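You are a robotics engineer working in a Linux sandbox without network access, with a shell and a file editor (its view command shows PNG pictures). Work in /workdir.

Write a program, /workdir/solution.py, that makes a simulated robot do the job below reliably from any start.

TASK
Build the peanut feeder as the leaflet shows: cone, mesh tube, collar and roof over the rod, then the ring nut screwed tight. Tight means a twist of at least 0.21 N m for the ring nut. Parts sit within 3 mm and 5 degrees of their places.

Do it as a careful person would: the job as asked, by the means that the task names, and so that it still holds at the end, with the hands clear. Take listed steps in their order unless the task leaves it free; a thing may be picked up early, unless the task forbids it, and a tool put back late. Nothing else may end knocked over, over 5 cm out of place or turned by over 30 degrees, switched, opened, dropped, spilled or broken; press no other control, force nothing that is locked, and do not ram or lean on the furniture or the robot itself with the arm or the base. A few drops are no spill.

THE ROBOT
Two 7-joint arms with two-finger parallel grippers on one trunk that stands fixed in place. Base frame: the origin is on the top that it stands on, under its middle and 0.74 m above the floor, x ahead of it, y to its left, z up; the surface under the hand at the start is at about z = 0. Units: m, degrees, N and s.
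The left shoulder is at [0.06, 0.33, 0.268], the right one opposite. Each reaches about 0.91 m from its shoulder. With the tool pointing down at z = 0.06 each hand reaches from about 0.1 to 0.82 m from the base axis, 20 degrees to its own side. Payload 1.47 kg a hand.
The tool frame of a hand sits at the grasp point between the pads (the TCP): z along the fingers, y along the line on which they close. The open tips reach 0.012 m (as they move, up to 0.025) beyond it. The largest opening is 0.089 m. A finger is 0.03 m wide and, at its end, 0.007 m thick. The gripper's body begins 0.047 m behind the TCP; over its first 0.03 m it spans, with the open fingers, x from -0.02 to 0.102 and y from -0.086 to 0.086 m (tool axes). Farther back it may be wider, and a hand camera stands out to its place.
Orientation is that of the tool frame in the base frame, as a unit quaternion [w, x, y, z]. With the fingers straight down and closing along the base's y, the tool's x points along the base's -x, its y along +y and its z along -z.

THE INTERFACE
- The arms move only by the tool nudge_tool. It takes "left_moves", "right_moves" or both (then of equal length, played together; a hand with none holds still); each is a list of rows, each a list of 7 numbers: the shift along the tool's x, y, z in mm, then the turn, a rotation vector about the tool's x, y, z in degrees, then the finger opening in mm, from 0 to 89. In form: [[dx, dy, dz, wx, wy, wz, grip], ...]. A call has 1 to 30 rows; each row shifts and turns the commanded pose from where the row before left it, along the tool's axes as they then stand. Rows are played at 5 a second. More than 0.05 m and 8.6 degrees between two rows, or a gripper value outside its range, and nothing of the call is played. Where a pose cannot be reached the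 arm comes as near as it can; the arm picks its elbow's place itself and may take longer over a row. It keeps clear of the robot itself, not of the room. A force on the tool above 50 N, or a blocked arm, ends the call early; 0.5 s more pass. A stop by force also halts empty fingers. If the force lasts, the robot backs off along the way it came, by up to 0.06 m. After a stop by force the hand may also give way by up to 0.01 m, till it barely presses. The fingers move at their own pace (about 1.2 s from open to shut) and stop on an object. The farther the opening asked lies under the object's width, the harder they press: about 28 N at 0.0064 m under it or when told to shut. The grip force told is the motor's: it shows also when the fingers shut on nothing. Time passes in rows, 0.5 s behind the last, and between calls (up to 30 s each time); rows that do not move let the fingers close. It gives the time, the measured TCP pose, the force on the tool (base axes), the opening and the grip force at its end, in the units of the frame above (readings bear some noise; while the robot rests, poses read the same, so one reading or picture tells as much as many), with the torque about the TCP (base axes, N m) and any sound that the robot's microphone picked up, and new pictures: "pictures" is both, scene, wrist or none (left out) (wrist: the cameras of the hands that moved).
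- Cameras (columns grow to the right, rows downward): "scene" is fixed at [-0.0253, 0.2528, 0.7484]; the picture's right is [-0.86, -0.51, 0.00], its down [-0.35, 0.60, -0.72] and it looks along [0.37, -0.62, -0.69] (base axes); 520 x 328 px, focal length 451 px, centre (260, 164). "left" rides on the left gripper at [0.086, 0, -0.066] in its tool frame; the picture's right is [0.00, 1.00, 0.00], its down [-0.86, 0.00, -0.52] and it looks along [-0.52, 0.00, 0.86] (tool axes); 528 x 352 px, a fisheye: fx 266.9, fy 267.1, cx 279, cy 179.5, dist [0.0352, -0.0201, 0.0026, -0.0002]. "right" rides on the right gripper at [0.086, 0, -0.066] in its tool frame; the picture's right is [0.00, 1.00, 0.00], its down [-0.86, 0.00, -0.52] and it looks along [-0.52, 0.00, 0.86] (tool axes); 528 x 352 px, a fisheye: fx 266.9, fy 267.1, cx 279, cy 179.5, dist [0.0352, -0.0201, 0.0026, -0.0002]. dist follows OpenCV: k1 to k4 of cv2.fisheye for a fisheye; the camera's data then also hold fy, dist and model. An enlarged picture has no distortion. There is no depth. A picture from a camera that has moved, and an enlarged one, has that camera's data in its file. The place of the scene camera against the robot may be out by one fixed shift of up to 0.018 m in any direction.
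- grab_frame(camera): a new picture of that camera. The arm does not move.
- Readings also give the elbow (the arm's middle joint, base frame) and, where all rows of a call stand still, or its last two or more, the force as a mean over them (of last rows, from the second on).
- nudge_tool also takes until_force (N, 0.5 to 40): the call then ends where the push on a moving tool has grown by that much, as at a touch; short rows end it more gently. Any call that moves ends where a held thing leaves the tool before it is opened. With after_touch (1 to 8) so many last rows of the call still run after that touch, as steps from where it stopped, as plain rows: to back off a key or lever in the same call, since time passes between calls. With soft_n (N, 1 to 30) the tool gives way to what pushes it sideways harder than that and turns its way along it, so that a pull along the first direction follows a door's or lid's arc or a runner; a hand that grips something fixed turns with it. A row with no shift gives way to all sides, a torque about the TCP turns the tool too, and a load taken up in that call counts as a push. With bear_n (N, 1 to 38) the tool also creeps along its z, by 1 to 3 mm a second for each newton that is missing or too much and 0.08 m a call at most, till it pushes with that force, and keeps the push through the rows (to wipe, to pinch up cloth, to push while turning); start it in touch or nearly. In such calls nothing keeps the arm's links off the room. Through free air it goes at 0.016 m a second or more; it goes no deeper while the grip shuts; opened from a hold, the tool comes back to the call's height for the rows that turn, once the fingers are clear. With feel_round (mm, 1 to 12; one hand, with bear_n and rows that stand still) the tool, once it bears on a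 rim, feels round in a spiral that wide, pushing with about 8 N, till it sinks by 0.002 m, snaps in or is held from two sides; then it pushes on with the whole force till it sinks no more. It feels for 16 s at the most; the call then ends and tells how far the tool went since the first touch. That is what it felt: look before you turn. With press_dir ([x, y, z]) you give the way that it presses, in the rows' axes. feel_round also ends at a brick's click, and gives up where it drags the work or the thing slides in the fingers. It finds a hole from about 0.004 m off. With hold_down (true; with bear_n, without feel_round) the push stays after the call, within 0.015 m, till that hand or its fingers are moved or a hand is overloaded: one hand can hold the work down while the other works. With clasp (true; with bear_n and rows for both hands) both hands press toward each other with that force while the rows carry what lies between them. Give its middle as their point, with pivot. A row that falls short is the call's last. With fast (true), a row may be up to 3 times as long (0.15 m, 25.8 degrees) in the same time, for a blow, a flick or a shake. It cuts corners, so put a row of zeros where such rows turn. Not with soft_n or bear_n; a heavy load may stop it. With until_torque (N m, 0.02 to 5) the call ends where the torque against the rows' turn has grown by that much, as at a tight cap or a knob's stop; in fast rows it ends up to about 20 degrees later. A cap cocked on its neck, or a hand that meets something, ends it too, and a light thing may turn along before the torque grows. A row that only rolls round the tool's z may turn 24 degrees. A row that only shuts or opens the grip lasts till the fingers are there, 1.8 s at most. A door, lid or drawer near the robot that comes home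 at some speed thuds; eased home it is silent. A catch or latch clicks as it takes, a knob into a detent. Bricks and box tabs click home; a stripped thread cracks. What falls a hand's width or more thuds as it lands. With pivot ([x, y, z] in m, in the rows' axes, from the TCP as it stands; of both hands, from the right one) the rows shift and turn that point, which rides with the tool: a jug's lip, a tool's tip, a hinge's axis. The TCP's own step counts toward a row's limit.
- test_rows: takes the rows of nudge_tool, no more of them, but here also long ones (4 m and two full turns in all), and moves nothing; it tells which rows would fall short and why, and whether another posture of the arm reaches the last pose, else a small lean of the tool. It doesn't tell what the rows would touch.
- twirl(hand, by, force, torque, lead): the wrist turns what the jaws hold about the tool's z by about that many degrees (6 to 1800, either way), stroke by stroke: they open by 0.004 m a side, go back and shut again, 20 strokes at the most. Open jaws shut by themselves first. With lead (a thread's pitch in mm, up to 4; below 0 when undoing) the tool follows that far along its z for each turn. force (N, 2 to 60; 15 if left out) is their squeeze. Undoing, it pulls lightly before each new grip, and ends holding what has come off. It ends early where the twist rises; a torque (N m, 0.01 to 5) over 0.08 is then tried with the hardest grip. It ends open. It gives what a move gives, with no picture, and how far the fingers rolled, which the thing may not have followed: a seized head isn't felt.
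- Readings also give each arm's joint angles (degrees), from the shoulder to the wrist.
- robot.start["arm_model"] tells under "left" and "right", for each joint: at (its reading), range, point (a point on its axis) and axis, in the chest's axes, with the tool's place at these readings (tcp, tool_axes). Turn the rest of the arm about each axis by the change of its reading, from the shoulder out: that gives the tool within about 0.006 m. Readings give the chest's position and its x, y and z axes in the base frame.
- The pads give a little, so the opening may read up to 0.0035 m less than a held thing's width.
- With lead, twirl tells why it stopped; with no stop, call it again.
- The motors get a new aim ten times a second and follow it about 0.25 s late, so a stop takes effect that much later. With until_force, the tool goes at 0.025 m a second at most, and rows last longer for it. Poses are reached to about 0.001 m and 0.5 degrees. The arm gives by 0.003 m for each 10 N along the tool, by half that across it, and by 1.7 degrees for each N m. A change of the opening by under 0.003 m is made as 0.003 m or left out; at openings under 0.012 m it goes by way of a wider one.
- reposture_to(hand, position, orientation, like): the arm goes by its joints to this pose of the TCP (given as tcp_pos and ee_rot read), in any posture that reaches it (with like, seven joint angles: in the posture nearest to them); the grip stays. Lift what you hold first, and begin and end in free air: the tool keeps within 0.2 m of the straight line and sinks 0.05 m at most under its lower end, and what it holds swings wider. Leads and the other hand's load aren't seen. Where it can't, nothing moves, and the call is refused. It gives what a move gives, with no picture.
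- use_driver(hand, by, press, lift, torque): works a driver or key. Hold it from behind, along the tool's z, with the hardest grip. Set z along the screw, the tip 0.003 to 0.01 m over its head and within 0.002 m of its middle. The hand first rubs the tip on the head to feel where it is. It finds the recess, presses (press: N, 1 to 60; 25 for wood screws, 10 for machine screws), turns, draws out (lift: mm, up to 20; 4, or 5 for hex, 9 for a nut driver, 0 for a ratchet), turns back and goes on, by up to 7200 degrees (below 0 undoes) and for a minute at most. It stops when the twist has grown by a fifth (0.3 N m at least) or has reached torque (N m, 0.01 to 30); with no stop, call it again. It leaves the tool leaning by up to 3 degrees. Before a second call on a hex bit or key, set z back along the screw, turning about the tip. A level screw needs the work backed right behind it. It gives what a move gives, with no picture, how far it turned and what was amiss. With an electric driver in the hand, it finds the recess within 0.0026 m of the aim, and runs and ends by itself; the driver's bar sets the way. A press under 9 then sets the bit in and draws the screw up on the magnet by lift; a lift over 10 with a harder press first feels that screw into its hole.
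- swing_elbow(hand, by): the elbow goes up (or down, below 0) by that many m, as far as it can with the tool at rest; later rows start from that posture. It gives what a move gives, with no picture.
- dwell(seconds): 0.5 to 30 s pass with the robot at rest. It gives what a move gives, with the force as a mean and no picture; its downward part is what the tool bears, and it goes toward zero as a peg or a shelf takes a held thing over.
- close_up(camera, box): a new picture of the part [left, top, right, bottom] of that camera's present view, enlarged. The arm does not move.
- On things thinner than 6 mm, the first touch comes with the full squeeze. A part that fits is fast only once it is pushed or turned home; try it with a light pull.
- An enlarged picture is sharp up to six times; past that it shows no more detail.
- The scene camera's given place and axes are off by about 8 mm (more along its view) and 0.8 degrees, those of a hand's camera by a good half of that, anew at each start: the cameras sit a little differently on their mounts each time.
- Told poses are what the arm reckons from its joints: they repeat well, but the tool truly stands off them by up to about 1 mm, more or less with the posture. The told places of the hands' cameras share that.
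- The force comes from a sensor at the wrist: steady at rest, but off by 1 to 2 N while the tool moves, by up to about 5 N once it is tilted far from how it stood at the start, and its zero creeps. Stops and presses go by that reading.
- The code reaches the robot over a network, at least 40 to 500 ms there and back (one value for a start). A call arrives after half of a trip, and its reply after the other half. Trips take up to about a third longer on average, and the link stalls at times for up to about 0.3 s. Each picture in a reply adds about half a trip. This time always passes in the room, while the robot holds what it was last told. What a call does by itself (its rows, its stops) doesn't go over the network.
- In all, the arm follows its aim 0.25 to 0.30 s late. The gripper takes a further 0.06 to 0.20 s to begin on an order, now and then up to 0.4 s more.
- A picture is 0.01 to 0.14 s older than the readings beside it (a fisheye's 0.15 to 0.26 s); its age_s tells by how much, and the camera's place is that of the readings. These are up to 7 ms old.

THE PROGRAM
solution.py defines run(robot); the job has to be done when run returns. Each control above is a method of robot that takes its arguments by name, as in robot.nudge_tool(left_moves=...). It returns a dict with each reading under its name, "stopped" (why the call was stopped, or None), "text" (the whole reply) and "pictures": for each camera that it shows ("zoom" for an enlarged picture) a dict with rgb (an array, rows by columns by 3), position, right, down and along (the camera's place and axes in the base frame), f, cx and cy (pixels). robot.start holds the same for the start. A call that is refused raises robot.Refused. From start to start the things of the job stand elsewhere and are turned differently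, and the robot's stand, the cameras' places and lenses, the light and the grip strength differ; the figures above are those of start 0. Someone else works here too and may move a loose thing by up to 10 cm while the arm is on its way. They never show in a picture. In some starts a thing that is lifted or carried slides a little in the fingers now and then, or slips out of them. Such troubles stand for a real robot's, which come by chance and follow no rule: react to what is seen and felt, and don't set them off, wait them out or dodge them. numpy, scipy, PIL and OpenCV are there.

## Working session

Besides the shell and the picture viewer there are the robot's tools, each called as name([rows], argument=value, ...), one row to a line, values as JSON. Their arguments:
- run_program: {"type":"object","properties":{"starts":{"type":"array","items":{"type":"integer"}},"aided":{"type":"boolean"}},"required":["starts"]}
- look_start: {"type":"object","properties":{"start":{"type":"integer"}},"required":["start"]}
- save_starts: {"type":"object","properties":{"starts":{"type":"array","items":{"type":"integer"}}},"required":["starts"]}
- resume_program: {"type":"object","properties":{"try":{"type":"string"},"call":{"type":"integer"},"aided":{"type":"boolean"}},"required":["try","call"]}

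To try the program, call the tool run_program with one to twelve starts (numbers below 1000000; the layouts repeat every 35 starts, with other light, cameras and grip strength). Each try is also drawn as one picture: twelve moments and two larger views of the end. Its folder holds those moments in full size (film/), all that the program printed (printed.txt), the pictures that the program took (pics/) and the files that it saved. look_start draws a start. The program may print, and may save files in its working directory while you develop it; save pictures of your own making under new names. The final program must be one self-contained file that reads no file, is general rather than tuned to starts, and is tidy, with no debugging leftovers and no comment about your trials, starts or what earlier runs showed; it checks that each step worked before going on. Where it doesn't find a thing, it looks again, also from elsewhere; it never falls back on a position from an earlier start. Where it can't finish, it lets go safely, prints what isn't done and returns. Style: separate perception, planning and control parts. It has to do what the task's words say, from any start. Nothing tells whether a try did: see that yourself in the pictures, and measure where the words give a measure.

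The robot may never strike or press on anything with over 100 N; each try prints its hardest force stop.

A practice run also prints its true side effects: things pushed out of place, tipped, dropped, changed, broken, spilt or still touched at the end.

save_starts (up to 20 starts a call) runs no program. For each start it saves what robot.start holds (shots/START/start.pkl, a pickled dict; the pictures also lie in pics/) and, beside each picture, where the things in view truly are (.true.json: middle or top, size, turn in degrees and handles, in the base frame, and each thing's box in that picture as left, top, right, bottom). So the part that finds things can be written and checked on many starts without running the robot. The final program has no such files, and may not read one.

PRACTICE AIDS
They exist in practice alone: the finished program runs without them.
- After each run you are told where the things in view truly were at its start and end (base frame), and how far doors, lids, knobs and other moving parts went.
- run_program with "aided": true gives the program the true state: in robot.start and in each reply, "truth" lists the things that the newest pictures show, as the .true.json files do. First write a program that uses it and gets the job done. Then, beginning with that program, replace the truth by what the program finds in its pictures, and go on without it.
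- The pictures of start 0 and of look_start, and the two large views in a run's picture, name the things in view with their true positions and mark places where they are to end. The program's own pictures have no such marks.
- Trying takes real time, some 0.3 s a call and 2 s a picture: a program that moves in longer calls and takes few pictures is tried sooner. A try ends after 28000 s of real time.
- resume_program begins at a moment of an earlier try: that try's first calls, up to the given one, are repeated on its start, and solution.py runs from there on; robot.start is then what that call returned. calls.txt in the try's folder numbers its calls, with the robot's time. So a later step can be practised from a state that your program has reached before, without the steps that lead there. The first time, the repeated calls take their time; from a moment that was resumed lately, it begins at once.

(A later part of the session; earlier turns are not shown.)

```bash
cd /workdir && cat dev/nut.py; n=$(grep -n "ring nut slipped" runs/051_start711/dbg.txt | head -1 | cut -d: -f1); tail -n +$n runs/051_start711/dbg.txt | grep "PRINT\|measure_on_feeder ring\|measure_over_rod\|roll<run_down.*bear\|set_fingers<take_ring\|lower<" | cut -c1-200 | head -120
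```

```text
"""nut.py RUN from to [name]: key events with the true place of a part"""
import pickle,sys,re
run='/workdir/runs/'+sys.argv[1]; a,b=int(sys.argv[2]),int(sys.argv[3]); name=sys.argv[4] if len(sys.argv)>4 else 'ring nut'
L=pickle.load(open(run+'/log.pkl','rb')); last=None
for l in open(run+'/dbg.txt'):
    m=re.match(r'\[(\d+)\]',l)
    if not m or not a<=int(m[1])<=b: continue
    i=int(m[1]); t=[x for x in L[i][2].get('truth',[]) if x['name']==name]; t=t and (t[0]['centre'],t[0]['yaw'],t[0]['tilt'])
    key=re.search(r'PRINT|NOWAY|set_fing|stopped|route|lay_aside<|fit measure',l) and not re.search('rise<|travel<',l)
    if key:
        l=re.sub(' +',' ',l.strip()); l=re.sub(r'stopped in row (\d+).*',r'STOP\1',l); l=re.sub(r"\{'until_force': (\d+)\}",r'uf\1',l); l=re.sub(r' JOINTS.*',' J',l); l=re.sub(r' cpu \d+| Tz \S+| t [\d.]+|nudge |\.0\b','',l).replace(', ',',')
        print(l[:130],'<<%s>>'%(t,) if t and t!=last else ''); last=t or last
[299] PRINT Trying again to put on the ring nut: the ring nut slipped out of the fingers.
[326] fit measure_over_rod ring nut [372.7, -168.3, 188.1] match 0.87 
[326] fit measure_over_rod dish [371.8, -168.1, 0.2] match 0.58 
[330]    nudge lower<lower_to_seat<thread 1 {'until_force': 4} t 685.5 p [370.8, -147.8, 172.6] F [0.3, -0.3, 0.2] Tz -0.01 w 29.9  
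[331]    nudge lower<lower_to_seat<thread 17 {'until_force': 4} t 688.6 p [371.8, -147.9, 165.3] F [0.5, 1.6, 0.5] Tz -0.02 w 29.6 stopped in row 12 (right hand): the force on the tool changed by as m
[337] fit measure_on_feeder ring nut [372.3, -167.3, 154.1] match 0.72 
[340] fit measure_on_feeder ring nut [372.4, -166.9, 153.0] match 0.71 
[345]    nudge set_fingers<take_ring<run_down 1  t 711.7 p [372.3, -166.4, 191.9] F [-1.9, 0.1, 0.1] Tz 0.01 w 29.9  
[346]    nudge roll<run_down<screw_on 4 {'bear_n': 5, 'until_torque': 0.08} t 713.6 p [373.0, -165.7, 191.7] F [-3.3, 0.4, 5.4] Tz 0.03 w 29.9  
[351]    nudge set_fingers<take_ring<run_down 1  t 720.8 p [372.6, -165.8, 191.2] F [-0.1, 1.3, 0.0] Tz 0.0 w 5.7  
[352]    nudge roll<run_down<screw_on 8 {'bear_n': 5, 'until_torque': 0.08} t 723.9 p [372.7, -166.4, 190.9] F [-2.9, -0.8, 4.9] Tz 0.05 w 5.7  
[357]    nudge set_fingers<take_ring<run_down 1  t 730.8 p [372.5, -166.1, 190.7] F [-1.3, -0.5, 0.2] Tz 0.01 w 29.9  
[358]    nudge roll<run_down<screw_on 8 {'bear_n': 5, 'until_torque': 0.08} t 734.8 p [373.3, -166.1, 190.6] F [0.6, -0.7, 2.9] Tz 0.05 w 29.9  
[363]    nudge set_fingers<take_ring<run_down 1  t 741.3 p [372.5, -166.2, 191.2] F [-1.6, 0.0, 0.1] Tz 0.0 w 5.7  
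[364]    nudge roll<run_down<screw_on 8 {'bear_n': 5, 'until_torque': 0.08} t 744.4 p [373.3, -166.2, 190.9] F [-1.8, 0.2, 3.3] Tz 0.04 w 5.7  
[369]    nudge set_fingers<take_ring<run_down 1  t 750.9 p [372.9, -166.7, 191.4] F [0.1, 0.5, 0.3] Tz 0.01 w 29.9  
[370]    nudge roll<run_down<screw_on 8 {'bear_n': 5, 'until_torque': 0.08} t 754.0 p [373.1, -166.3, 191.0] F [-3.0, 0.9, 6.0] Tz 0.03 w 29.9  
[375]    nudge set_fingers<take_ring<run_down 1  t 760.9 p [372.6, -166.3, 190.5] F [-0.1, 1.5, -0.1] Tz 0.0 w 5.7  
[376]    nudge roll<run_down<screw_on 8 {'bear_n': 5, 'until_torque': 0.08} t 763.6 p [373.5, -166.3, 190.3] F [-2.3, -1.5, 5.7] Tz 0.02 w 5.7  
[381]    nudge set_fingers<take_ring<run_down 1  t 770.4 p [372.3, -166.9, 190.1] F [-0.3, 0.9, 0.5] Tz 0.01 w 29.9  
[382]    nudge roll<run_down<screw_on 8 {'bear_n': 5, 'until_torque': 0.08} t 774.0 p [373.0, -166.9, 189.8] F [0.6, -0.4, 4.7] Tz 0.02 w 29.9  
[387]    nudge set_fingers<take_ring<run_down 1  t 781.0 p [372.5, -167.1, 189.7] F [0.3, 0.4, -0.1] Tz 0.02 w 5.7  
[388]    nudge roll<run_down<screw_on 8 {'bear_n': 5, 'until_torque': 0.08} t 783.3 p [373.1, -167.1, 189.8] F [-2.6, 0.3, 5.9] Tz 0.04 w 5.7  
[393]    nudge set_fingers<take_ring<run_down 1  t 790.2 p [372.6, -167.0, 189.8] F [-2.5, -0.9, 0.1] Tz 0.01 w 29.9  
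[394]    nudge roll<run_down<screw_on 8 {'bear_n': 5, 'until_torque': 0.08} t 792.9 p [373.7, -166.1, 189.6] F [0.1, -0.5, 3.3] Tz 0.04 w 29.9  
[399]    nudge set_fingers<take_ring<run_down 1  t 799.4 p [372.9, -166.9, 189.6] F [-0.5, 0.4, -0.4] Tz 0.02 w 5.7  
[400]    nudge roll<run_down<screw_on 8 {'bear_n': 5, 'until_torque': 0.08} t 801.7 p [373.3, -167.1, 189.0] F [-0.9, -1.8, 4.1] Tz 0.03 w 5.7  
[405]    nudge set_fingers<take_ring<run_down 1  t 808.5 p [372.6, -166.5, 189.3] F [-0.7, 0.9, 0.0] Tz 0.01 w 29.9  
[406]    nudge roll<run_down<screw_on 8 {'bear_n': 5, 'until_torque': 0.08} t 811.2 p [373.9, -167.0, 189.0] F [-0.2, -0.4, 4.9] Tz 0.04 w 29.9  
[411]    nudge set_fingers<take_ring<run_down 1  t 817.9 p [372.2, -167.0, 188.7] F [-1.5, -0.4, 0.8] Tz 0.03 w 5.7  
[412]    nudge roll<run_down<screw_on 8 {'bear_n': 5, 'until_torque': 0.08} t 820.2 p [373.3, -166.9, 188.7] F [0.4, -1.5, 3.5] Tz 0.02 w 5.7  
[417]    nudge set_fingers<take_ring<run_down 1  t 826.9 p [372.4, -166.8, 188.8] F [-2.9, -1.1, 0.1] Tz 0.0 w 29.9  
[418]    nudge roll<run_down<screw_on 8 {'bear_n': 5, 'until_torque': 0.08} t 830.4 p [374.5, -166.9, 188.0] F [-0.6, -0.9, 5.1] Tz 0.03 w 29.9  
[423]    nudge set_fingers<take_ring<run_down 1  t 837.2 p [372.8, -166.6, 188.3] F [-2.0, -0.7, -0.8] Tz 0.03 w 5.7  
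[424]    nudge roll<run_down<screw_on 8 {'bear_n': 5, 'until_torque': 0.08} t 839.5 p [374.7, -166.7, 188.1] F [0.6, -1.2, 4.3] Tz 0.04 w 5.7  
[429]    nudge set_fingers<take_ring<run_down 1  t 846.4 p [372.6, -167.1, 188.5] F [-0.4, 0.7, -0.3] Tz 0.0 w 29.9  
[430]    nudge roll<run_down<screw_on 8 {'bear_n': 5, 'until_torque': 0.08} t 849.9 p [374.5, -166.8, 188.1] F [1.1, -0.6, 4.8] Tz 0.04 w 29.9  
[435]    nudge set_fingers<take_ring<run_down 1  t 856.8 p [372.6, -166.9, 187.8] F [-1.9, -1.1, -0.3] Tz 0.0 w 5.7  
[436]    nudge roll<run_down<screw_on 8 {'bear_n': 5, 'until_torque': 0.08} t 859.9 p [374.4, -166.5, 187.6] F [-0.6, -1.3, 4.6] Tz 0.04 w 5.7  
[441]    nudge set_fingers<take_ring<run_down 1  t 867.1 p [371.9, -166.7, 188.7] F [-0.3, 1.2, 0.2] Tz 0.02 w 29.9  
[442]    nudge roll<run_down<screw_on 8 {'bear_n': 5, 'until_torque': 0.08} t 869.3 p [373.1, -167.9, 188.5] F [-2.7, -0.8, 0.6] Tz -0.03 w 29.9 stopped in row 6 (right hand): the torque grew by the a
[447] fit measure_on_feeder ring nut [372.7, -171.5, 151.0] match 0.71 
[452]    nudge set_fingers<take_ring<tighten 1  t 885.8 p [372.6, -171.6, 189.4] F [-2.0, 0.3, 0.3] Tz 0.02 w 29.9  
[455]    nudge lower<tighten<screw_on 4 {'until_force': 6} t 889.5 p [372.7, -170.8, 189.4] F [-1.5, 0.0, -3.1] Tz 0.02 w 29.9  
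[458]    nudge set_fingers<take_ring<tighten 1  t 895.8 p [372.8, -171.5, 189.7] F [-0.4, 1.5, -0.2] Tz 0.02 w 5.7  
[485] fit measure_on_feeder ring nut [373.8, -172.4, 151.6] match 0.65 
[485] PRINT Trying again to tighten the nut: the nut has jammed above the roof.
[488] fit measure_on_feeder ring nut [373.4, -172.4, 151.6] match 0.65 
[493]    nudge set_fingers<take_ring<run_down 1  t 939.3 p [373.6, -172.4, 190.5] F [-1.6, -0.3, -0.3] Tz 0.03 w 5.7  
[494]    nudge roll<run_down<screw_on 5 {'bear_n': 5, 'until_torque': 0.08} t 940.7 p [374.3, -172.1, 190.6] F [-1.5, -1.5, 0.4] Tz 0.04 w 5.7 stopped in row 4 (right hand): the torque grew by the amo
[499] fit measure_on_feeder ring nut [374.8, -172.0, 151.4] match 0.71 
[504]    nudge set_fingers<take_ring<tighten 1  t 957.4 p [374.9, -171.6, 189.9] F [-1.5, 0.3, 0.1] Tz 0.04 w 5.7  
[507]    nudge lower<tighten<screw_on 4 {'until_force': 6} t 961.8 p [375.4, -172.2, 189.8] F [-0.9, -0.9, -1.8] Tz 0.03 w 5.7  
[510]    nudge set_fingers<take_ring<tighten 1  t 965.9 p [374.4, -171.7, 190.9] F [-0.9, -0.3, -0.1] Tz 0.01 w 5.7  
[526] fit measure_on_feeder ring nut [376.3, -173.0, 151.7] match 0.70 
[526] PRINT Trying again to tighten the nut: the nut has jammed above the roof.
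[529] fit measure_on_feeder ring nut [376.4, -173.2, 151.7] match 0.72 
[534]    nudge set_fingers<take_ring<run_down 1  t 995.0 p [376.4, -172.7, 190.2] F [-1.4, 0.0, -0.1] Tz -0.02 w 5.7  
[535]    nudge roll<run_down<screw_on 8 {'bear_n': 5, 'until_torque': 0.08} t 996.4 p [378.3, -172.3, 190.3] F [-2.8, -1.3, 1.1] Tz 0.02 w 5.7 stopped in row 3 (right hand): the torque grew by the amo
[540] fit measure_on_feeder ring nut [378.2, -172.6, 151.6] match 0.70 
[545]    nudge set_fingers<take_ring<tighten 1  t 1011.2 p [378.0, -172.3, 189.7] F [-1.2, -0.6, -0.3] Tz 0.02 w 5.7  
[560] fit measure_on_feeder ring nut [378.7, -172.4, 151.8] match 0.66 
[560] PRINT Trying again to tighten the nut: the nut has jammed above the roof.
[563] fit measure_on_feeder ring nut [378.7, -172.2, 151.7] match 0.68 
[568]    nudge set_fingers<take_ring<run_down 1  t 1040.1 p [378.4, -172.6, 190.3] F [-1.2, 0.2, 0.1] Tz 0.01 w 5.7  
[569]    nudge roll<run_down<screw_on 6 {'bear_n': 5, 'until_torque': 0.08} t 1041.3 p [379.6, -172.4, 190.4] F [-2.1, -0.6, -0.2] Tz 0.01 w 5.7 stopped in row 3 (right hand): the torque grew by the a
[574] fit measure_on_feeder ring nut [379.4, -171.9, 151.6] match 0.67 
[579]    nudge set_fingers<take_ring<tighten 1  t 1056.8 p [379.6, -172.1, 190.6] F [-1.8, -0.5, -0.4] Tz 0.01 w 5.7  
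[582]    nudge lower<tighten<screw_on 4 {'until_force': 6} t 1060.8 p [379.7, -172.0, 190.4] F [-1.8, -0.9, -1.9] Tz 0.03 w 5.7  
[585]    nudge set_fingers<take_ring<tighten 1  t 1064.9 p [379.5, -171.8, 190.3] F [-1.3, -0.1, -0.4] Tz 0.04 w 5.7  
[600] fit measure_on_feeder ring nut [380.5, -171.6, 151.7] match 0.74 
[600] PRINT Trying again to tighten the nut: the nut has jammed above the roof.
[603] fit measure_on_feeder ring nut [380.2, -171.4, 151.7] match 0.71 
[608]    nudge set_fingers<take_ring<run_down 1  t 1092.9 p [380.6, -171.0, 189.7] F [-1.7, -0.9, -0.5] Tz 0.0 w 5.7  
[609]    nudge roll<run_down<screw_on 8 {'bear_n': 5, 'until_torque': 0.08} t 1094.2 p [382.0, -170.0, 189.5] F [-2.5, -0.9, 0.1] Tz 0.02 w 5.7 stopped in row 4 (right hand): the torque grew by the am
[614] fit measure_on_feeder ring nut [381.8, -170.2, 151.5] match 0.67 
[619]    nudge set_fingers<take_ring<tighten 1  t 1108.9 p [381.8, -170.2, 190.3] F [-1.2, 0.5, -0.4] Tz -0.01 w 5.7  
[634] fit measure_on_feeder ring nut [382.5, -170.5, 152.0] match 0.68 
[634] PRINT Trying again to tighten the nut: the nut has jammed above the roof.
[637] fit measure_on_feeder ring nut [382.5, -170.2, 151.8] match 0.66 
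[642]    nudge set_fingers<take_ring<run_down 1  t 1138.1 p [382.9, -170.7, 191.0] F [-1.8, -1.0, -0.5] Tz -0.01 w 5.7  
[643]    nudge roll<run_down<screw_on 6 {'bear_n': 5, 'until_torque': 0.08} t 1139.6 p [383.4, -169.8, 190.9] F [-3.0, -0.4, 0.4] Tz -0.03 w 5.7 stopped in row 3 (right hand): the torque grew by the a
[648] fit measure_on_feeder ring nut [383.4, -169.7, 151.7] match 0.75 
[654]    nudge set_fingers<take_ring<tighten 1  t 1157.3 p [383.4, -169.8, 190.6] F [-1.8, 0.3, -0.1] Tz 0.0 w 5.7  
[657]    nudge lower<tighten<screw_on 4 {'until_force': 6} t 1161.6 p [383.1, -170.0, 190.6] F [-2.5, -1.1, -1.2] Tz 0.02 w 5.7  
[660]    nudge set_fingers<take_ring<tighten 1  t 1165.7 p [383.5, -169.9, 190.2] F [-1.6, -1.6, -0.1] Tz 0.01 w 5.7  
[675] fit measure_on_feeder ring nut [383.1, -168.7, 151.9] match 0.71 
[675] PRINT The feeder is built; the nut was tightened with 0.39 N m.
```

```bash
cd /workdir && ls src && wc -l src/* && cat src/90_job.py
```

```text
00_head.py
10_shapes.py
15_parts.py
17_gripper.py
20_camera.py
30_fit.py
35_table.py
40_search.py
50_arm.py
55_room.py
60_grips.py
70_hand.py
75_eyes.py
77_scout.py
80_moves.py
90_job.py
   100 src/00_head.py
   111 src/10_shapes.py
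    66 src/15_parts.py
    44 src/17_gripper.py
   108 src/20_camera.py
   199 src/30_fit.py
    88 src/35_table.py
   103 src/40_search.py
   169 src/50_arm.py
   332 src/55_room.py
   306 src/60_grips.py
   114 src/70_hand.py
    41 src/75_eyes.py
   127 src/77_scout.py
   324 src/80_moves.py
   197 src/90_job.py
  2429 total


# ----------------------------------------------------------------------------------------------
# The job
# ----------------------------------------------------------------------------------------------

class Job:
    ATTEMPTS = 14

    def __init__(self, robot):
        self.robot = robot
        self.hand = Hand(robot, "right", ArmModel(robot.start, "right"))
        self.eyes = Eyes(robot, self.hand)
        right_wall = right_edge([self.eyes.first]) or min(self.hand.pose[1] - 0.09, -0.5)
        self.room = Room(right_wall, 0.6, [Leaflet(Frame(np.array([0.41, 0, 0])), 2.0)])
        self.scout = Scout(self.eyes, self.room)
        self.mover = Mover(self.hand, Planner(self.hand.arm, self.room), self.scout)
        self.failures, self.last_trouble = 0, None

    def azimuth(self, point):
        return bearing(point - self.hand.arm.foot)

    def park_left_arm(self):
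        left = Hand(self.robot, "left", ArmModel(self.robot.start, "left"))
        left.follow(left.steps([raised(left.pose, max(LEFT_PARKED[2] - 0.03 - left.pose[2], 0)), LEFT_PARKED]))

    def survey(self):
        """Look over the table for its bounds, the leaflets and the parts, and correct the camera's mount."""
        self.hand.asked_opening = IDLE_OPENING
        wall, pictures = self.room.right_wall, []
        for x, y, yaw in ((0.26, wall + 0.13, -90), (0.4, wall / 2 + 0.03, 0), (0.28, 0.0, 90)):
            self.mover.view(np.array([x, y, 0]), yaw, -31, 0.47, above_axis=5)
            pictures.append(self.scout.look())
        self.map_room(pictures)
        self.persist(self.calibrate, "measure the dish")
        for picture in pictures:
            picture.camera = picture.told @ self.eyes.mount
        self.map_room(pictures)

    def map_room(self, pictures):
        room = self.room
        room.bare = bare_table(pictures)
        room.right_wall, room.front_wall = right_edge(pictures) or room.right_wall, front_edge(room.bare)
        room.leaflets = find_leaflets(pictures, room.front_wall)

    def calibrate(self):
        self.find(DISH)
        close_ups, places = [], []
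        for side, lean in ((90, -30), (0, 0), (-90, 25)):
            self.mover.view_feeder(self.azimuth(self.room.places[DISH].p) + side, lean)
            places.append(self.scout.check(DISH, 0.014).p)
            close_ups.append(self.scout.close_ups[DISH])
        if not self.scout.calibrate(close_ups, places):
            raise Trouble("the views of the dish do not agree")

    def find(self, shape):
        """Look for a thing where it last was and then all over the table, unless its place is known."""
        points = [np.array([x, y, 0]) for x in (0.18, 0.42) for y in np.linspace(self.room.right_wall + 0.12, 0.08, 4)]
        if DISH in self.room.places and shape in self.room.upset:
            points += list(self.room.places[DISH].outer(circle(0.15, UP, 4)))
        if shape in self.room.last_seen:
            last = self.room.last_seen[shape]
            points = [last] + sorted(points, key=lambda point: np.linalg.norm(point - last))
        for side in (0, 80, -80):
            for point in points:
                if shape in self.room.places:
                    return
                try:
                    self.mover.view(point, self.azimuth(point) + side, 0, 0.38)
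                    self.scout.look()
                except NoWay:
                    continue
            self.room.suspect(shape)
        if shape not in self.room.places:
            raise GiveUp(f"the {shape.name} is nowhere to be seen")

    def persist(self, step, purpose):
        """Repeat a step till it reports no trouble."""
        for self.failures in range(self.ATTEMPTS):
            try:
                return step()
            except Trouble as trouble:
                print(f"Trying again to {purpose}: {trouble}.")
                self.last_trouble = trouble
        raise GiveUp(f"could not {purpose}")

    def make_room(self, part):
        """Shift the feeder by its rod if it stands too cramped for putting on a part, or for turning the nut."""
        stuck = self.failures % 4 == 2 and isinstance(self.last_trouble, NoWay)
        for limit in (0.8 * TIGHT, 1.5 * TIGHT, 3 * TIGHT) if self.failures < 3 else (BLOCKED,):
            if not (stuck or part is NUT and strokes(self.mover.planner)[1].min() > limit):
                return
            self.find(part)
            self.mover.move_feeder()
            self.find(DISH)
            stuck = False

    def fetch(self, part):
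        """Get a part into the hand, in a grip with which it can go over the rod."""
        for _ in range(5):
            self.find(part)
            try:
                self.mover.pick(part)
            except NoWay:
                self.find(part)
                if self.room.in_dish(part):
                    costs = turns_of_dish(self.mover.planner, part)
                    self.mover.move_feeder(costs if costs.min() < BLOCKED else None)
                    self.find(DISH)
                else:
                    self.mover.sweep(part)
                continue
            if self.mover.reaches_rod():
                return
            self.mover.lay_aside()
        raise Trouble(f"no grip on the {part.name} reaches the rod")

    def inspect(self, part, height):
        """Look at a part on the feeder, from more than one side if need be; returns its place if it sits right."""
        self.find(DISH)
        for side in (0, 70, -140):
            self.mover.view_feeder(self.hand.pose[3] + side, 10 if part is NUT else -5)
            place = self.scout.measure_on_feeder(part, height)
            if place:
                x, y, z = self.room.places[DISH].inner(place.outer(part.middle)) - part.middle
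                if np.hypot(x, y) < 0.005 and -0.006 < z - height < 0.004 and place.tilt < 5:
                    return place
        self.room.stack.pop()
        if not place:
            raise Lost(f"the {part.name} does not show on the feeder")
        self.room.places[part] = place
        raise Trouble(f"the {part.name} sits askew")

    def add(self, part):
        """Put a part on the feeder and see that it sits right."""
        if self.room.stack[-1][0] is not part:
            self.put_on(part)
        self.inspect(part, part.seat)

    def put_on(self, part):
        """Bring a part over the rod; one that slipped from the fingers there may well be on it."""
        self.find(DISH)
        if self.hand.held and (self.failures % 2 == 0 or not self.mover.reaches_rod()):
            self.mover.lay_aside()
        if not self.hand.held:
            self.make_room(part)
        try:
            if not self.hand.held:
                self.fetch(part)
            self.mover.thread()
        except Trouble:
            if self.hand.held or part in self.room.places or not self.mover.at_rod(self.room.last_seen[part]):
                raise
        self.room.stack.append((part, part.seat))

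    def screw_on(self):
        """Screw the nut down and tighten it, and see that it has gone all the way; returns the twist reached."""
        if self.room.stack[-1][0] is not NUT:
            self.put_on(NUT)
        halfway = NUT.seat - THREAD_LENGTH / 2
        self.mover.run_down(self.inspect(NUT, halfway))
        twist = self.mover.tighten(self.inspect(NUT, halfway))
        if self.inspect(NUT, halfway).p[2] - self.room.places[DISH].p[2] > halfway:
            raise Trouble("the nut has jammed above the roof")
        return twist

    def work(self, to_do):
        self.park_left_arm()
        self.survey()
        for part in PARTS:
            self.find(part)
        for part in PARTS:
            self.persist(lambda: self.add(part), to_do[0])
            to_do.pop(0)
        twist = self.persist(self.screw_on, to_do[0])
        to_do.pop(0)
        print(f"The feeder is built; the nut was tightened with {twist:.2f} N m.")

    def leave(self):
        """Put down whatever is held and take the hand clear."""
        try:
            if self.hand.held:
                self.mover.lay_aside()
            self.mover.rise()
            self.hand.line(raised(self.hand.pose, 0.05))
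        except (Trouble, self.robot.Refused) as trouble:
            print(f"The hand could not leave as planned: {trouble}.")


def run(robot):
    job = Job(robot)
    to_do = [f"put on the {part.name}" for part in PARTS] + ["tighten the nut"]
    try:
        job.work(to_do)
    except Exception as reason:
        print(f"Stopped: {reason}. Not done: {', '.join(to_do)}.")
    job.leave()
```

```bash
cd /workdir && cat dev/build.sh && cat src/80_moves.py
```

```text
#!/bin/bash
# build.sh [final|extra.py]
cd /workdir
if [ "$1" = final ]; then cat src/*.py > solution.py; else cat src/*.py dev/dbg.py $1 > solution.py; fi
python3 -c "import solution"; python3 -m pyflakes solution.py 2>/dev/null | head


class Mover:
    """The working hand's skills. Each checks its outcome and raises Trouble if that is wrong."""

    def __init__(self, hand, planner, scout):
        self.hand, self.planner, self.scout, self.room = hand, planner, scout, planner.room
        self.grip = None

    def check_hold(self):
        hand = self.hand
        if hand.held and hand.opening < max(hand.held.opening - 0.006, hand.held.opening / 2):
            raise Lost(f"the {self.release().name} slipped out of the fingers")

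    def go(self, pose, **options):
        """A straight move in free air."""
        stopped = self.hand.line(pose, **options)
        self.check_hold()
        if stopped or not self.hand.is_at(pose):
            raise Trouble(f"the hand did not get through ({stopped or 'fell short'})")

    def at_rod(self, point):
        return DISH in self.room.places and np.linalg.norm((point - self.room.places[DISH].p)[:2]) < 0.025

    def rise(self):
        """Leave the table or the feeder upward."""
        hand = self.hand
        missing = self.planner.passing_height(hand.load, hand.pose) - hand.pose[2]
        if missing < 0.005:
            return
        if self.at_rod(hand.frame.outer(hand.held.seat.p if hand.held else [0, 0, 0.02])):
            corners = [raised(hand.pose, missing)]
        else:
            corners = self.planner.way_up(hand.q, hand.pose, hand.load)
        hand.follow(hand.steps(corners, shift=0.02))
        self.check_hold()

    def is_open(self, corners, touching):
        """Whether the arm gets from where it stands through the corners, by the room's record and by its own account."""
        hand = self.hand
        return not len(corners) or (self.planner.is_open(hand.q, [hand.pose, *corners], hand.load, touching)
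                                    and hand.can_follow(corners))

    def pass_through(self, corners):
        """Go through the corners; returns why the arm stopped early, or None.

        The robot may swing its elbow to keep clear of itself, so each piece is checked from the posture reached.
        """
        hand, poses = self.hand, self.hand.steps(corners)
        for piece in np.array_split(poses, (len(poses) + 11) // 12):
            if not self.planner.keeps_off_furniture(hand.q, piece):
                return "the elbow would come too close to the furniture"
            stopped = hand.follow(piece)
            self.check_hold()
            if stopped:
                return stopped
        return None

    def travel(self, stretches, costs, touching=()):
        """Go to the beginning of the best stretch that can be reached, and return its number."""
        hand = self.hand
        for _ in range(3):
            self.rise()
            route = self.planner.route(hand.q, hand.pose, stretches, costs, hand.load, touching)
            if route.postures is None:
                stopped = self.pass_through(route.corners)
            else:
                stopped = hand.go_by_joints(route.postures)
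                self.check_hold()
            if not stopped and hand.is_at(route.stretch[0]):
                hand.pose[3] = route.stretch[0, 3] + wrap(hand.pose[3] - route.stretch[0, 3])
                if self.is_open(route.stretch[1:], touching):
                    return route.number
            self.planner.failed_poses.append(route.stretch[-1])
            costs = costs + distrust(stretches, route.stretch[-1])
        raise Trouble("the arm does not get where it should")

    def view(self, point, yaw, lean, distance, above_axis=20):
        """Put the camera where it sees a point, as nearly in the wished way as there is room for."""
        self.travel(*viewpoints(self.planner, self.scout.eyes.in_hand, self.hand.load, point, yaw, lean, distance, above_axis))

    def view_feeder(self, yaw, lean):
        self.view(self.room.places[DISH].outer(self.room.stack[-1][1] / 2 * UP), yaw, lean, 0.33)

    def hover_over(self, part):
        """Go above a part, making sure that nothing has been moved meanwhile, and return the grip to use."""
        for _ in range(3):
            grips, stretches, costs = grip_choices(self.planner, part)
            self.rise()
            self.hand.asked_opening = grips[np.argmin(costs)].opening
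            number = self.travel(stretches, costs, [part])
            before = dict(self.room.places)
            self.scout.look()
            if all(place is before.get(shape) for shape, place in self.room.places.items()):
                break
        return grips[number]

    def pick(self, part):
        """Take hold of a part. After a failure, it is looked for afresh and the same grip is not soon tried again."""
        hand = self.hand
        try:
            grip = self.hover_over(part)
            self.planner.failed_poses.append(grip.pose(self.room.places[part]))
            hand.asked_opening = grip.opening
            self.go(drawn_back(self.planner.failed_poses[-1], LAST_STRETCH), until_force=10)
            place = self.scout.check(part)
            pose = grip.pose(place)
            if abs(wrap(pose[3] - hand.pose[3])) > 20 or grip.firmness(place) < 0.15:
                raise Trouble(f"the {part.name} lies otherwise than it seemed")
            self.go(drawn_back(pose, 0.03))
            self.room.suspect(part)
            self.reach_in(pose, grip.handle.width)
        finally:
            self.room.lose(part)
        hand.set_fingers(0)
        if not grip.caught(hand.opening):
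            hand.set_fingers(grip.opening)
            raise Lost(f"the fingers missed the {part.name}")
        self.planner.failed_poses.pop()
        hand.held, self.grip = Load(hand.opening, part, grip.squared(hand.frame.inverse() @ place)), grip

    def reach_in(self, pose, width):
        """Bring the open fingers to a grip's pose; where that is close to the table, feel for the table first."""
        hand = self.hand
        if tool_frame(pose).outer(fingertips(width))[:, 2].min() < 0.002:
            self.go(raised(pose, 0.004), shift=0.005, until_force=8)
            if hand.line(raised(pose, -0.006), shift=0.001, until_force=3):
                pose = raised(pose, hand.frame.outer(fingertips(hand.opening))[:, 2].min() - 0.0004)
        else:
            self.go(pose, shift=0.005, until_force=8)
        hand.line(pose)

    def lower(self, pose, careful, force):
        """Go straight down, slowly within the `careful` stretch at the end; returns whether it met something."""
        hand, stopped = self.hand, None
        if hand.pose[2] > pose[2] + careful + 0.002:
            stopped = hand.line(raised(pose, careful), shift=0.005, until_force=force)
        stopped = stopped or hand.line(pose, shift=force / 5000, until_force=force)
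        self.check_hold()
        return bool(stopped)

    def release(self):
        """Open the fingers; returns the part that they held."""
        hand, load = self.hand, self.hand.held
        hand.set_fingers(min(hand.opening + RELEASE, 0.089))
        hand.held = None
        self.room.lose(load.shape, hand.frame @ load.seat)
        return load.shape

    def lay_aside(self):
        """Bring the held part to a clearing, as nearly as it usually rests as the hand can turn it.

        A part that is only clamped is drawn a short way along the table.
        """
        hand = self.hand
        if type(self.grip) is Clamp:
            hand.line(dragging(self.planner, hand.q, hand.pose, hand.held), shift=0.008, until_force=10)
        else:
            stretches, costs = layings(self.planner, hand.held, self.grip, hand.frame.p)
            end = raised(stretches[self.travel(stretches, costs), 1], -0.008)
            self.lower(end, 0.02, 3)
            if hand.pose[2] > end[2] + 0.025:
                self.lower(end, 0.02, 6)
        self.release()
        self.rise()

    def move_feeder(self, turn_costs=None):
        """Lift the feeder a little by its rod, and shift it toward open table or, given their costs, turn it by one of `YAWS`."""
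        hand, room = self.hand, self.room
        fallen_in = [shape for shape in room.places if room.in_dish(shape)]
        self.pick(DISH)
        riders = {shape: hand.frame.inverse() @ room.places.pop(shape) for shape in fallen_in}
        hand.line(raised(hand.pose, 0.004), shift=0.002)
        if turn_costs is None:
            end = dragging(self.planner, hand.q, hand.pose, hand.held)
        else:
            end = twirling(self.planner, hand.q, hand.pose, hand.held, turn_costs)
        hand.line(end, shift=0.008, until_force=10)
        hand.line(raised(hand.pose, -0.008), shift=0.001, until_force=4)
        room.places.update({shape: hand.frame @ seat for shape, seat in riders.items()})
        self.release()
        self.rise()

    def sweep(self, part):
        """Push a part that the fingers cannot take toward open table."""
        stretches, costs = sweeps(self.planner, part)
        self.hand.asked_opening = 0.0
        _, start, end = stretches[self.travel(stretches, costs, [part])]
        self.planner.failed_poses.append(end)
        self.room.suspect(part)
        self.room.lose(part)
        self.go(raised(start, 0.005), shift=0.005, until_force=8)
        self.hand.line(start, shift=0.002, until_force=5)
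        self.hand.line(end, shift=0.005, until_force=10)

    def reaches_rod(self):
        return not self.grip.detour and threadings(self.planner, self.hand.held)[1].min() < DETOUR

    def thread(self):
        """Bring the held part down over the rod, and let go of it on its seat."""
        hand, part = self.hand, self.hand.held.shape
        stretches, costs = threadings(self.planner, hand.held)
        yaw, lean = stretches[np.argmin(costs), 0, 3:5]
        self.view_feeder(*((yaw, lean) if abs(lean) < 55 else (hand.pose[3], 0)))
        self.scout.look()
        self.scout.check(DISH)
        self.travel(*threadings(self.planner, hand.held), [DISH])

        self.go(self.over_rod(ROD.height + 0.03))
        for aside in (0, 0.0015, -0.0015):
            self.scout.measure_over_rod()
            way = [self.over_rod(part.seat + 0.02), self.over_rod(part.seat)]
            if np.abs(way[0] - hand.pose)[4:].max() > 10 or not self.is_open(way, [DISH]):
                raise Trouble(f"the {part.name} has swung round in the fingers")
            gap = self.lower_to_seat(aside)
            if abs(gap) < (0.002 if part is NUT else 0.003):
                self.release()
                return
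            self.go(raised(hand.pose, 0.02))
        raise Trouble(f"the {part.name} stops {1000 * gap:+.1f} mm from its seat")

    def over_rod(self, height, aside=0.0):
        """The pose that holds the part upright with its foot at this height, on the rod's axis or a little aside."""
        hand, top = self.hand, self.room.places[DISH].outer(ROD.height * UP)
        foot = top + (height - ROD.height) * UP + aside * heading(hand.pose[3])
        return pose_with(hand.held.seat.p, foot, hand.pose[3], *hand.held.upright)

    def lower_to_seat(self, aside):
        """Line the held part up with the rod and lower it till it rests; returns how far above its seat that is."""
        hand, part = self.hand, self.hand.held.shape
        start = self.over_rod(min(hand.frame.outer(hand.held.seat.p)[2], ROD.height + 0.006), aside)
        self.go(start)
        hand.line(start)
        force, end = 4 if part is NUT else 7, self.over_rod(part.seat - 0.005, aside)
        tip = self.over_rod(ROD.height - 0.012, aside)
        met = end[2] < tip[2] < start[2] and part is not TUBE and self.lower(tip, 0.02, force)
        if not met:
            self.lower(end, 0.024 if part is TUBE else 0.013, force)
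        return hand.pose[2] - self.over_rod(part.seat)[2]

    def meet_ring(self, ring):
        """Come over the nut, square to its ring; returns the pose in which to grip and the yaw at which a stroke ends."""
        self.hand.asked_opening = CLEAR_OF_RING
        self.travel(*strokes(self.planner), [DISH])
        last_yaw = self.hand.pose[3] - STROKE
        pose = screwing_pose(ring.p, last_yaw + (bearing(ring.R[:, 0]) - last_yaw) % STROKE)
        self.go(raised(pose, 0.04))
        return pose, last_yaw

    def take_ring(self, pose):
        """Shut the fingers on the ring; returns whether they have it by the faces rather than by the rim."""
        hand = self.hand
        self.go(pose, shift=0.01, until_force=8)
        hand.tare()
        hand.set_fingers(0)
        by_faces = hand.opening < RING_WIDTH / 2
        if abs(hand.opening - (RING_THICKNESS if by_faces else RING_WIDTH)) > 0.003:
            hand.set_fingers(CLEAR_OF_RING)
            raise Trouble("the fingers missed the nut's ring")
        return by_faces

    def run_down(self, ring):
        """Turn the nut in quarter turns, by its ring's faces and rim in turn, till it resists."""
        hand, lowest = self.hand, self.room.places[DISH].p[2] + NUT.seat - THREAD_LENGTH
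        pose, last_yaw = self.meet_ring(ring)
        for _ in range(int(THREAD_LENGTH / THREAD_PITCH + 2) * 4):
            self.take_ring(pose)
            width, angle = hand.opening, pose[3] - last_yaw
            stopped = hand.roll(angle, 12, bear_n=5, until_torque=0.08)
            resists = stopped or hand.twist > 0.07 or hand.opening < width - 0.001
            hand.set_fingers(CLEAR_OF_RING)
            if resists:
                return
            ring = Frame(ring.p - min(angle / 360 * THREAD_PITCH, ring.p[2] - lowest) * UP, turn(hand.pose[3] * UP))
            pose = screwing_pose(ring.p, hand.pose[3] + STROKE)
            if not self.is_open([pose, yawed(pose, -STROKE)], [DISH]):
                pose, last_yaw = self.meet_ring(ring)
            elif hand.roll(-STROKE, 12):
                self.planner.failed_poses.append(yawed(pose, -STROKE))
                raise Trouble("the wrist could not turn back")

    def tighten(self, ring):
        """Tighten the nut by its ring's faces, since the rim slips; returns the twist reached.

        If the faces leave the wrist too little room, the whole feeder is first lifted a little and turned.
        """
        hand = self.hand
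        pose, last_yaw = self.meet_ring(ring)
        by_faces = self.take_ring(pose)
        if not by_faces or pose[3] < last_yaw + 0.6 * STROKE:
            hand.line(raised(hand.pose, 0.004))
            hand.roll(pose[3] - last_yaw - STROKE * by_faces, 12)
            self.lower(raised(hand.pose, -0.004), 0.004, 6)
            hand.set_fingers(CLEAR_OF_RING)
            by_faces = self.take_ring(screwing_pose(ring.p, last_yaw + STROKE))
        twist = self.press_and_turn(last_yaw) if by_faces else 0.0
        hand.set_fingers(CLEAR_OF_RING)
        if twist < SURE_TWIST:
            raise Trouble(f"the nut bears only {twist:.2f} N m so far")
        return twist

    def press_and_turn(self, last_yaw):
        """Turn the nut while pressing on it, so that the dish cannot spin along; returns the twist reached.

        The hand gives way sideways, so as not to drag the feeder.
        """
        hand, press, twists, shifts = self.hand, PRESS, [0.0, 0.0], []

        def bear(force, angle=0.0):
            shifts.append(3e-4 * hand.force * [1, 1, 0])
            return hand.roll(angle, 2, shifts[-1], bear_n=force)

        for force in np.linspace(0, press, 6)[1:]:
            bear(force)
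        while min(twists[-2:]) < AIMED_TWIST and hand.pose[3] > last_yaw + 3 and len(twists) < STROKE / 3:
            stopped = bear(press, 3 if twists[-1] < AIMED_TWIST else 1)
            if stopped or self.planner.least_slack(hand.q[None], hand.load, [DISH])[0] < LEAST_SLACK:
                break
            twists.append(hand.twist)
            if hand.twist > 0.15:
                press = min(press + 1.5, 36)
        for force in np.linspace(press, 1, 4)[1:]:
            hand.roll(0, 2, -np.sum(shifts, axis=0) / 3, bear_n=force)
        return min(twists[-2:])
```

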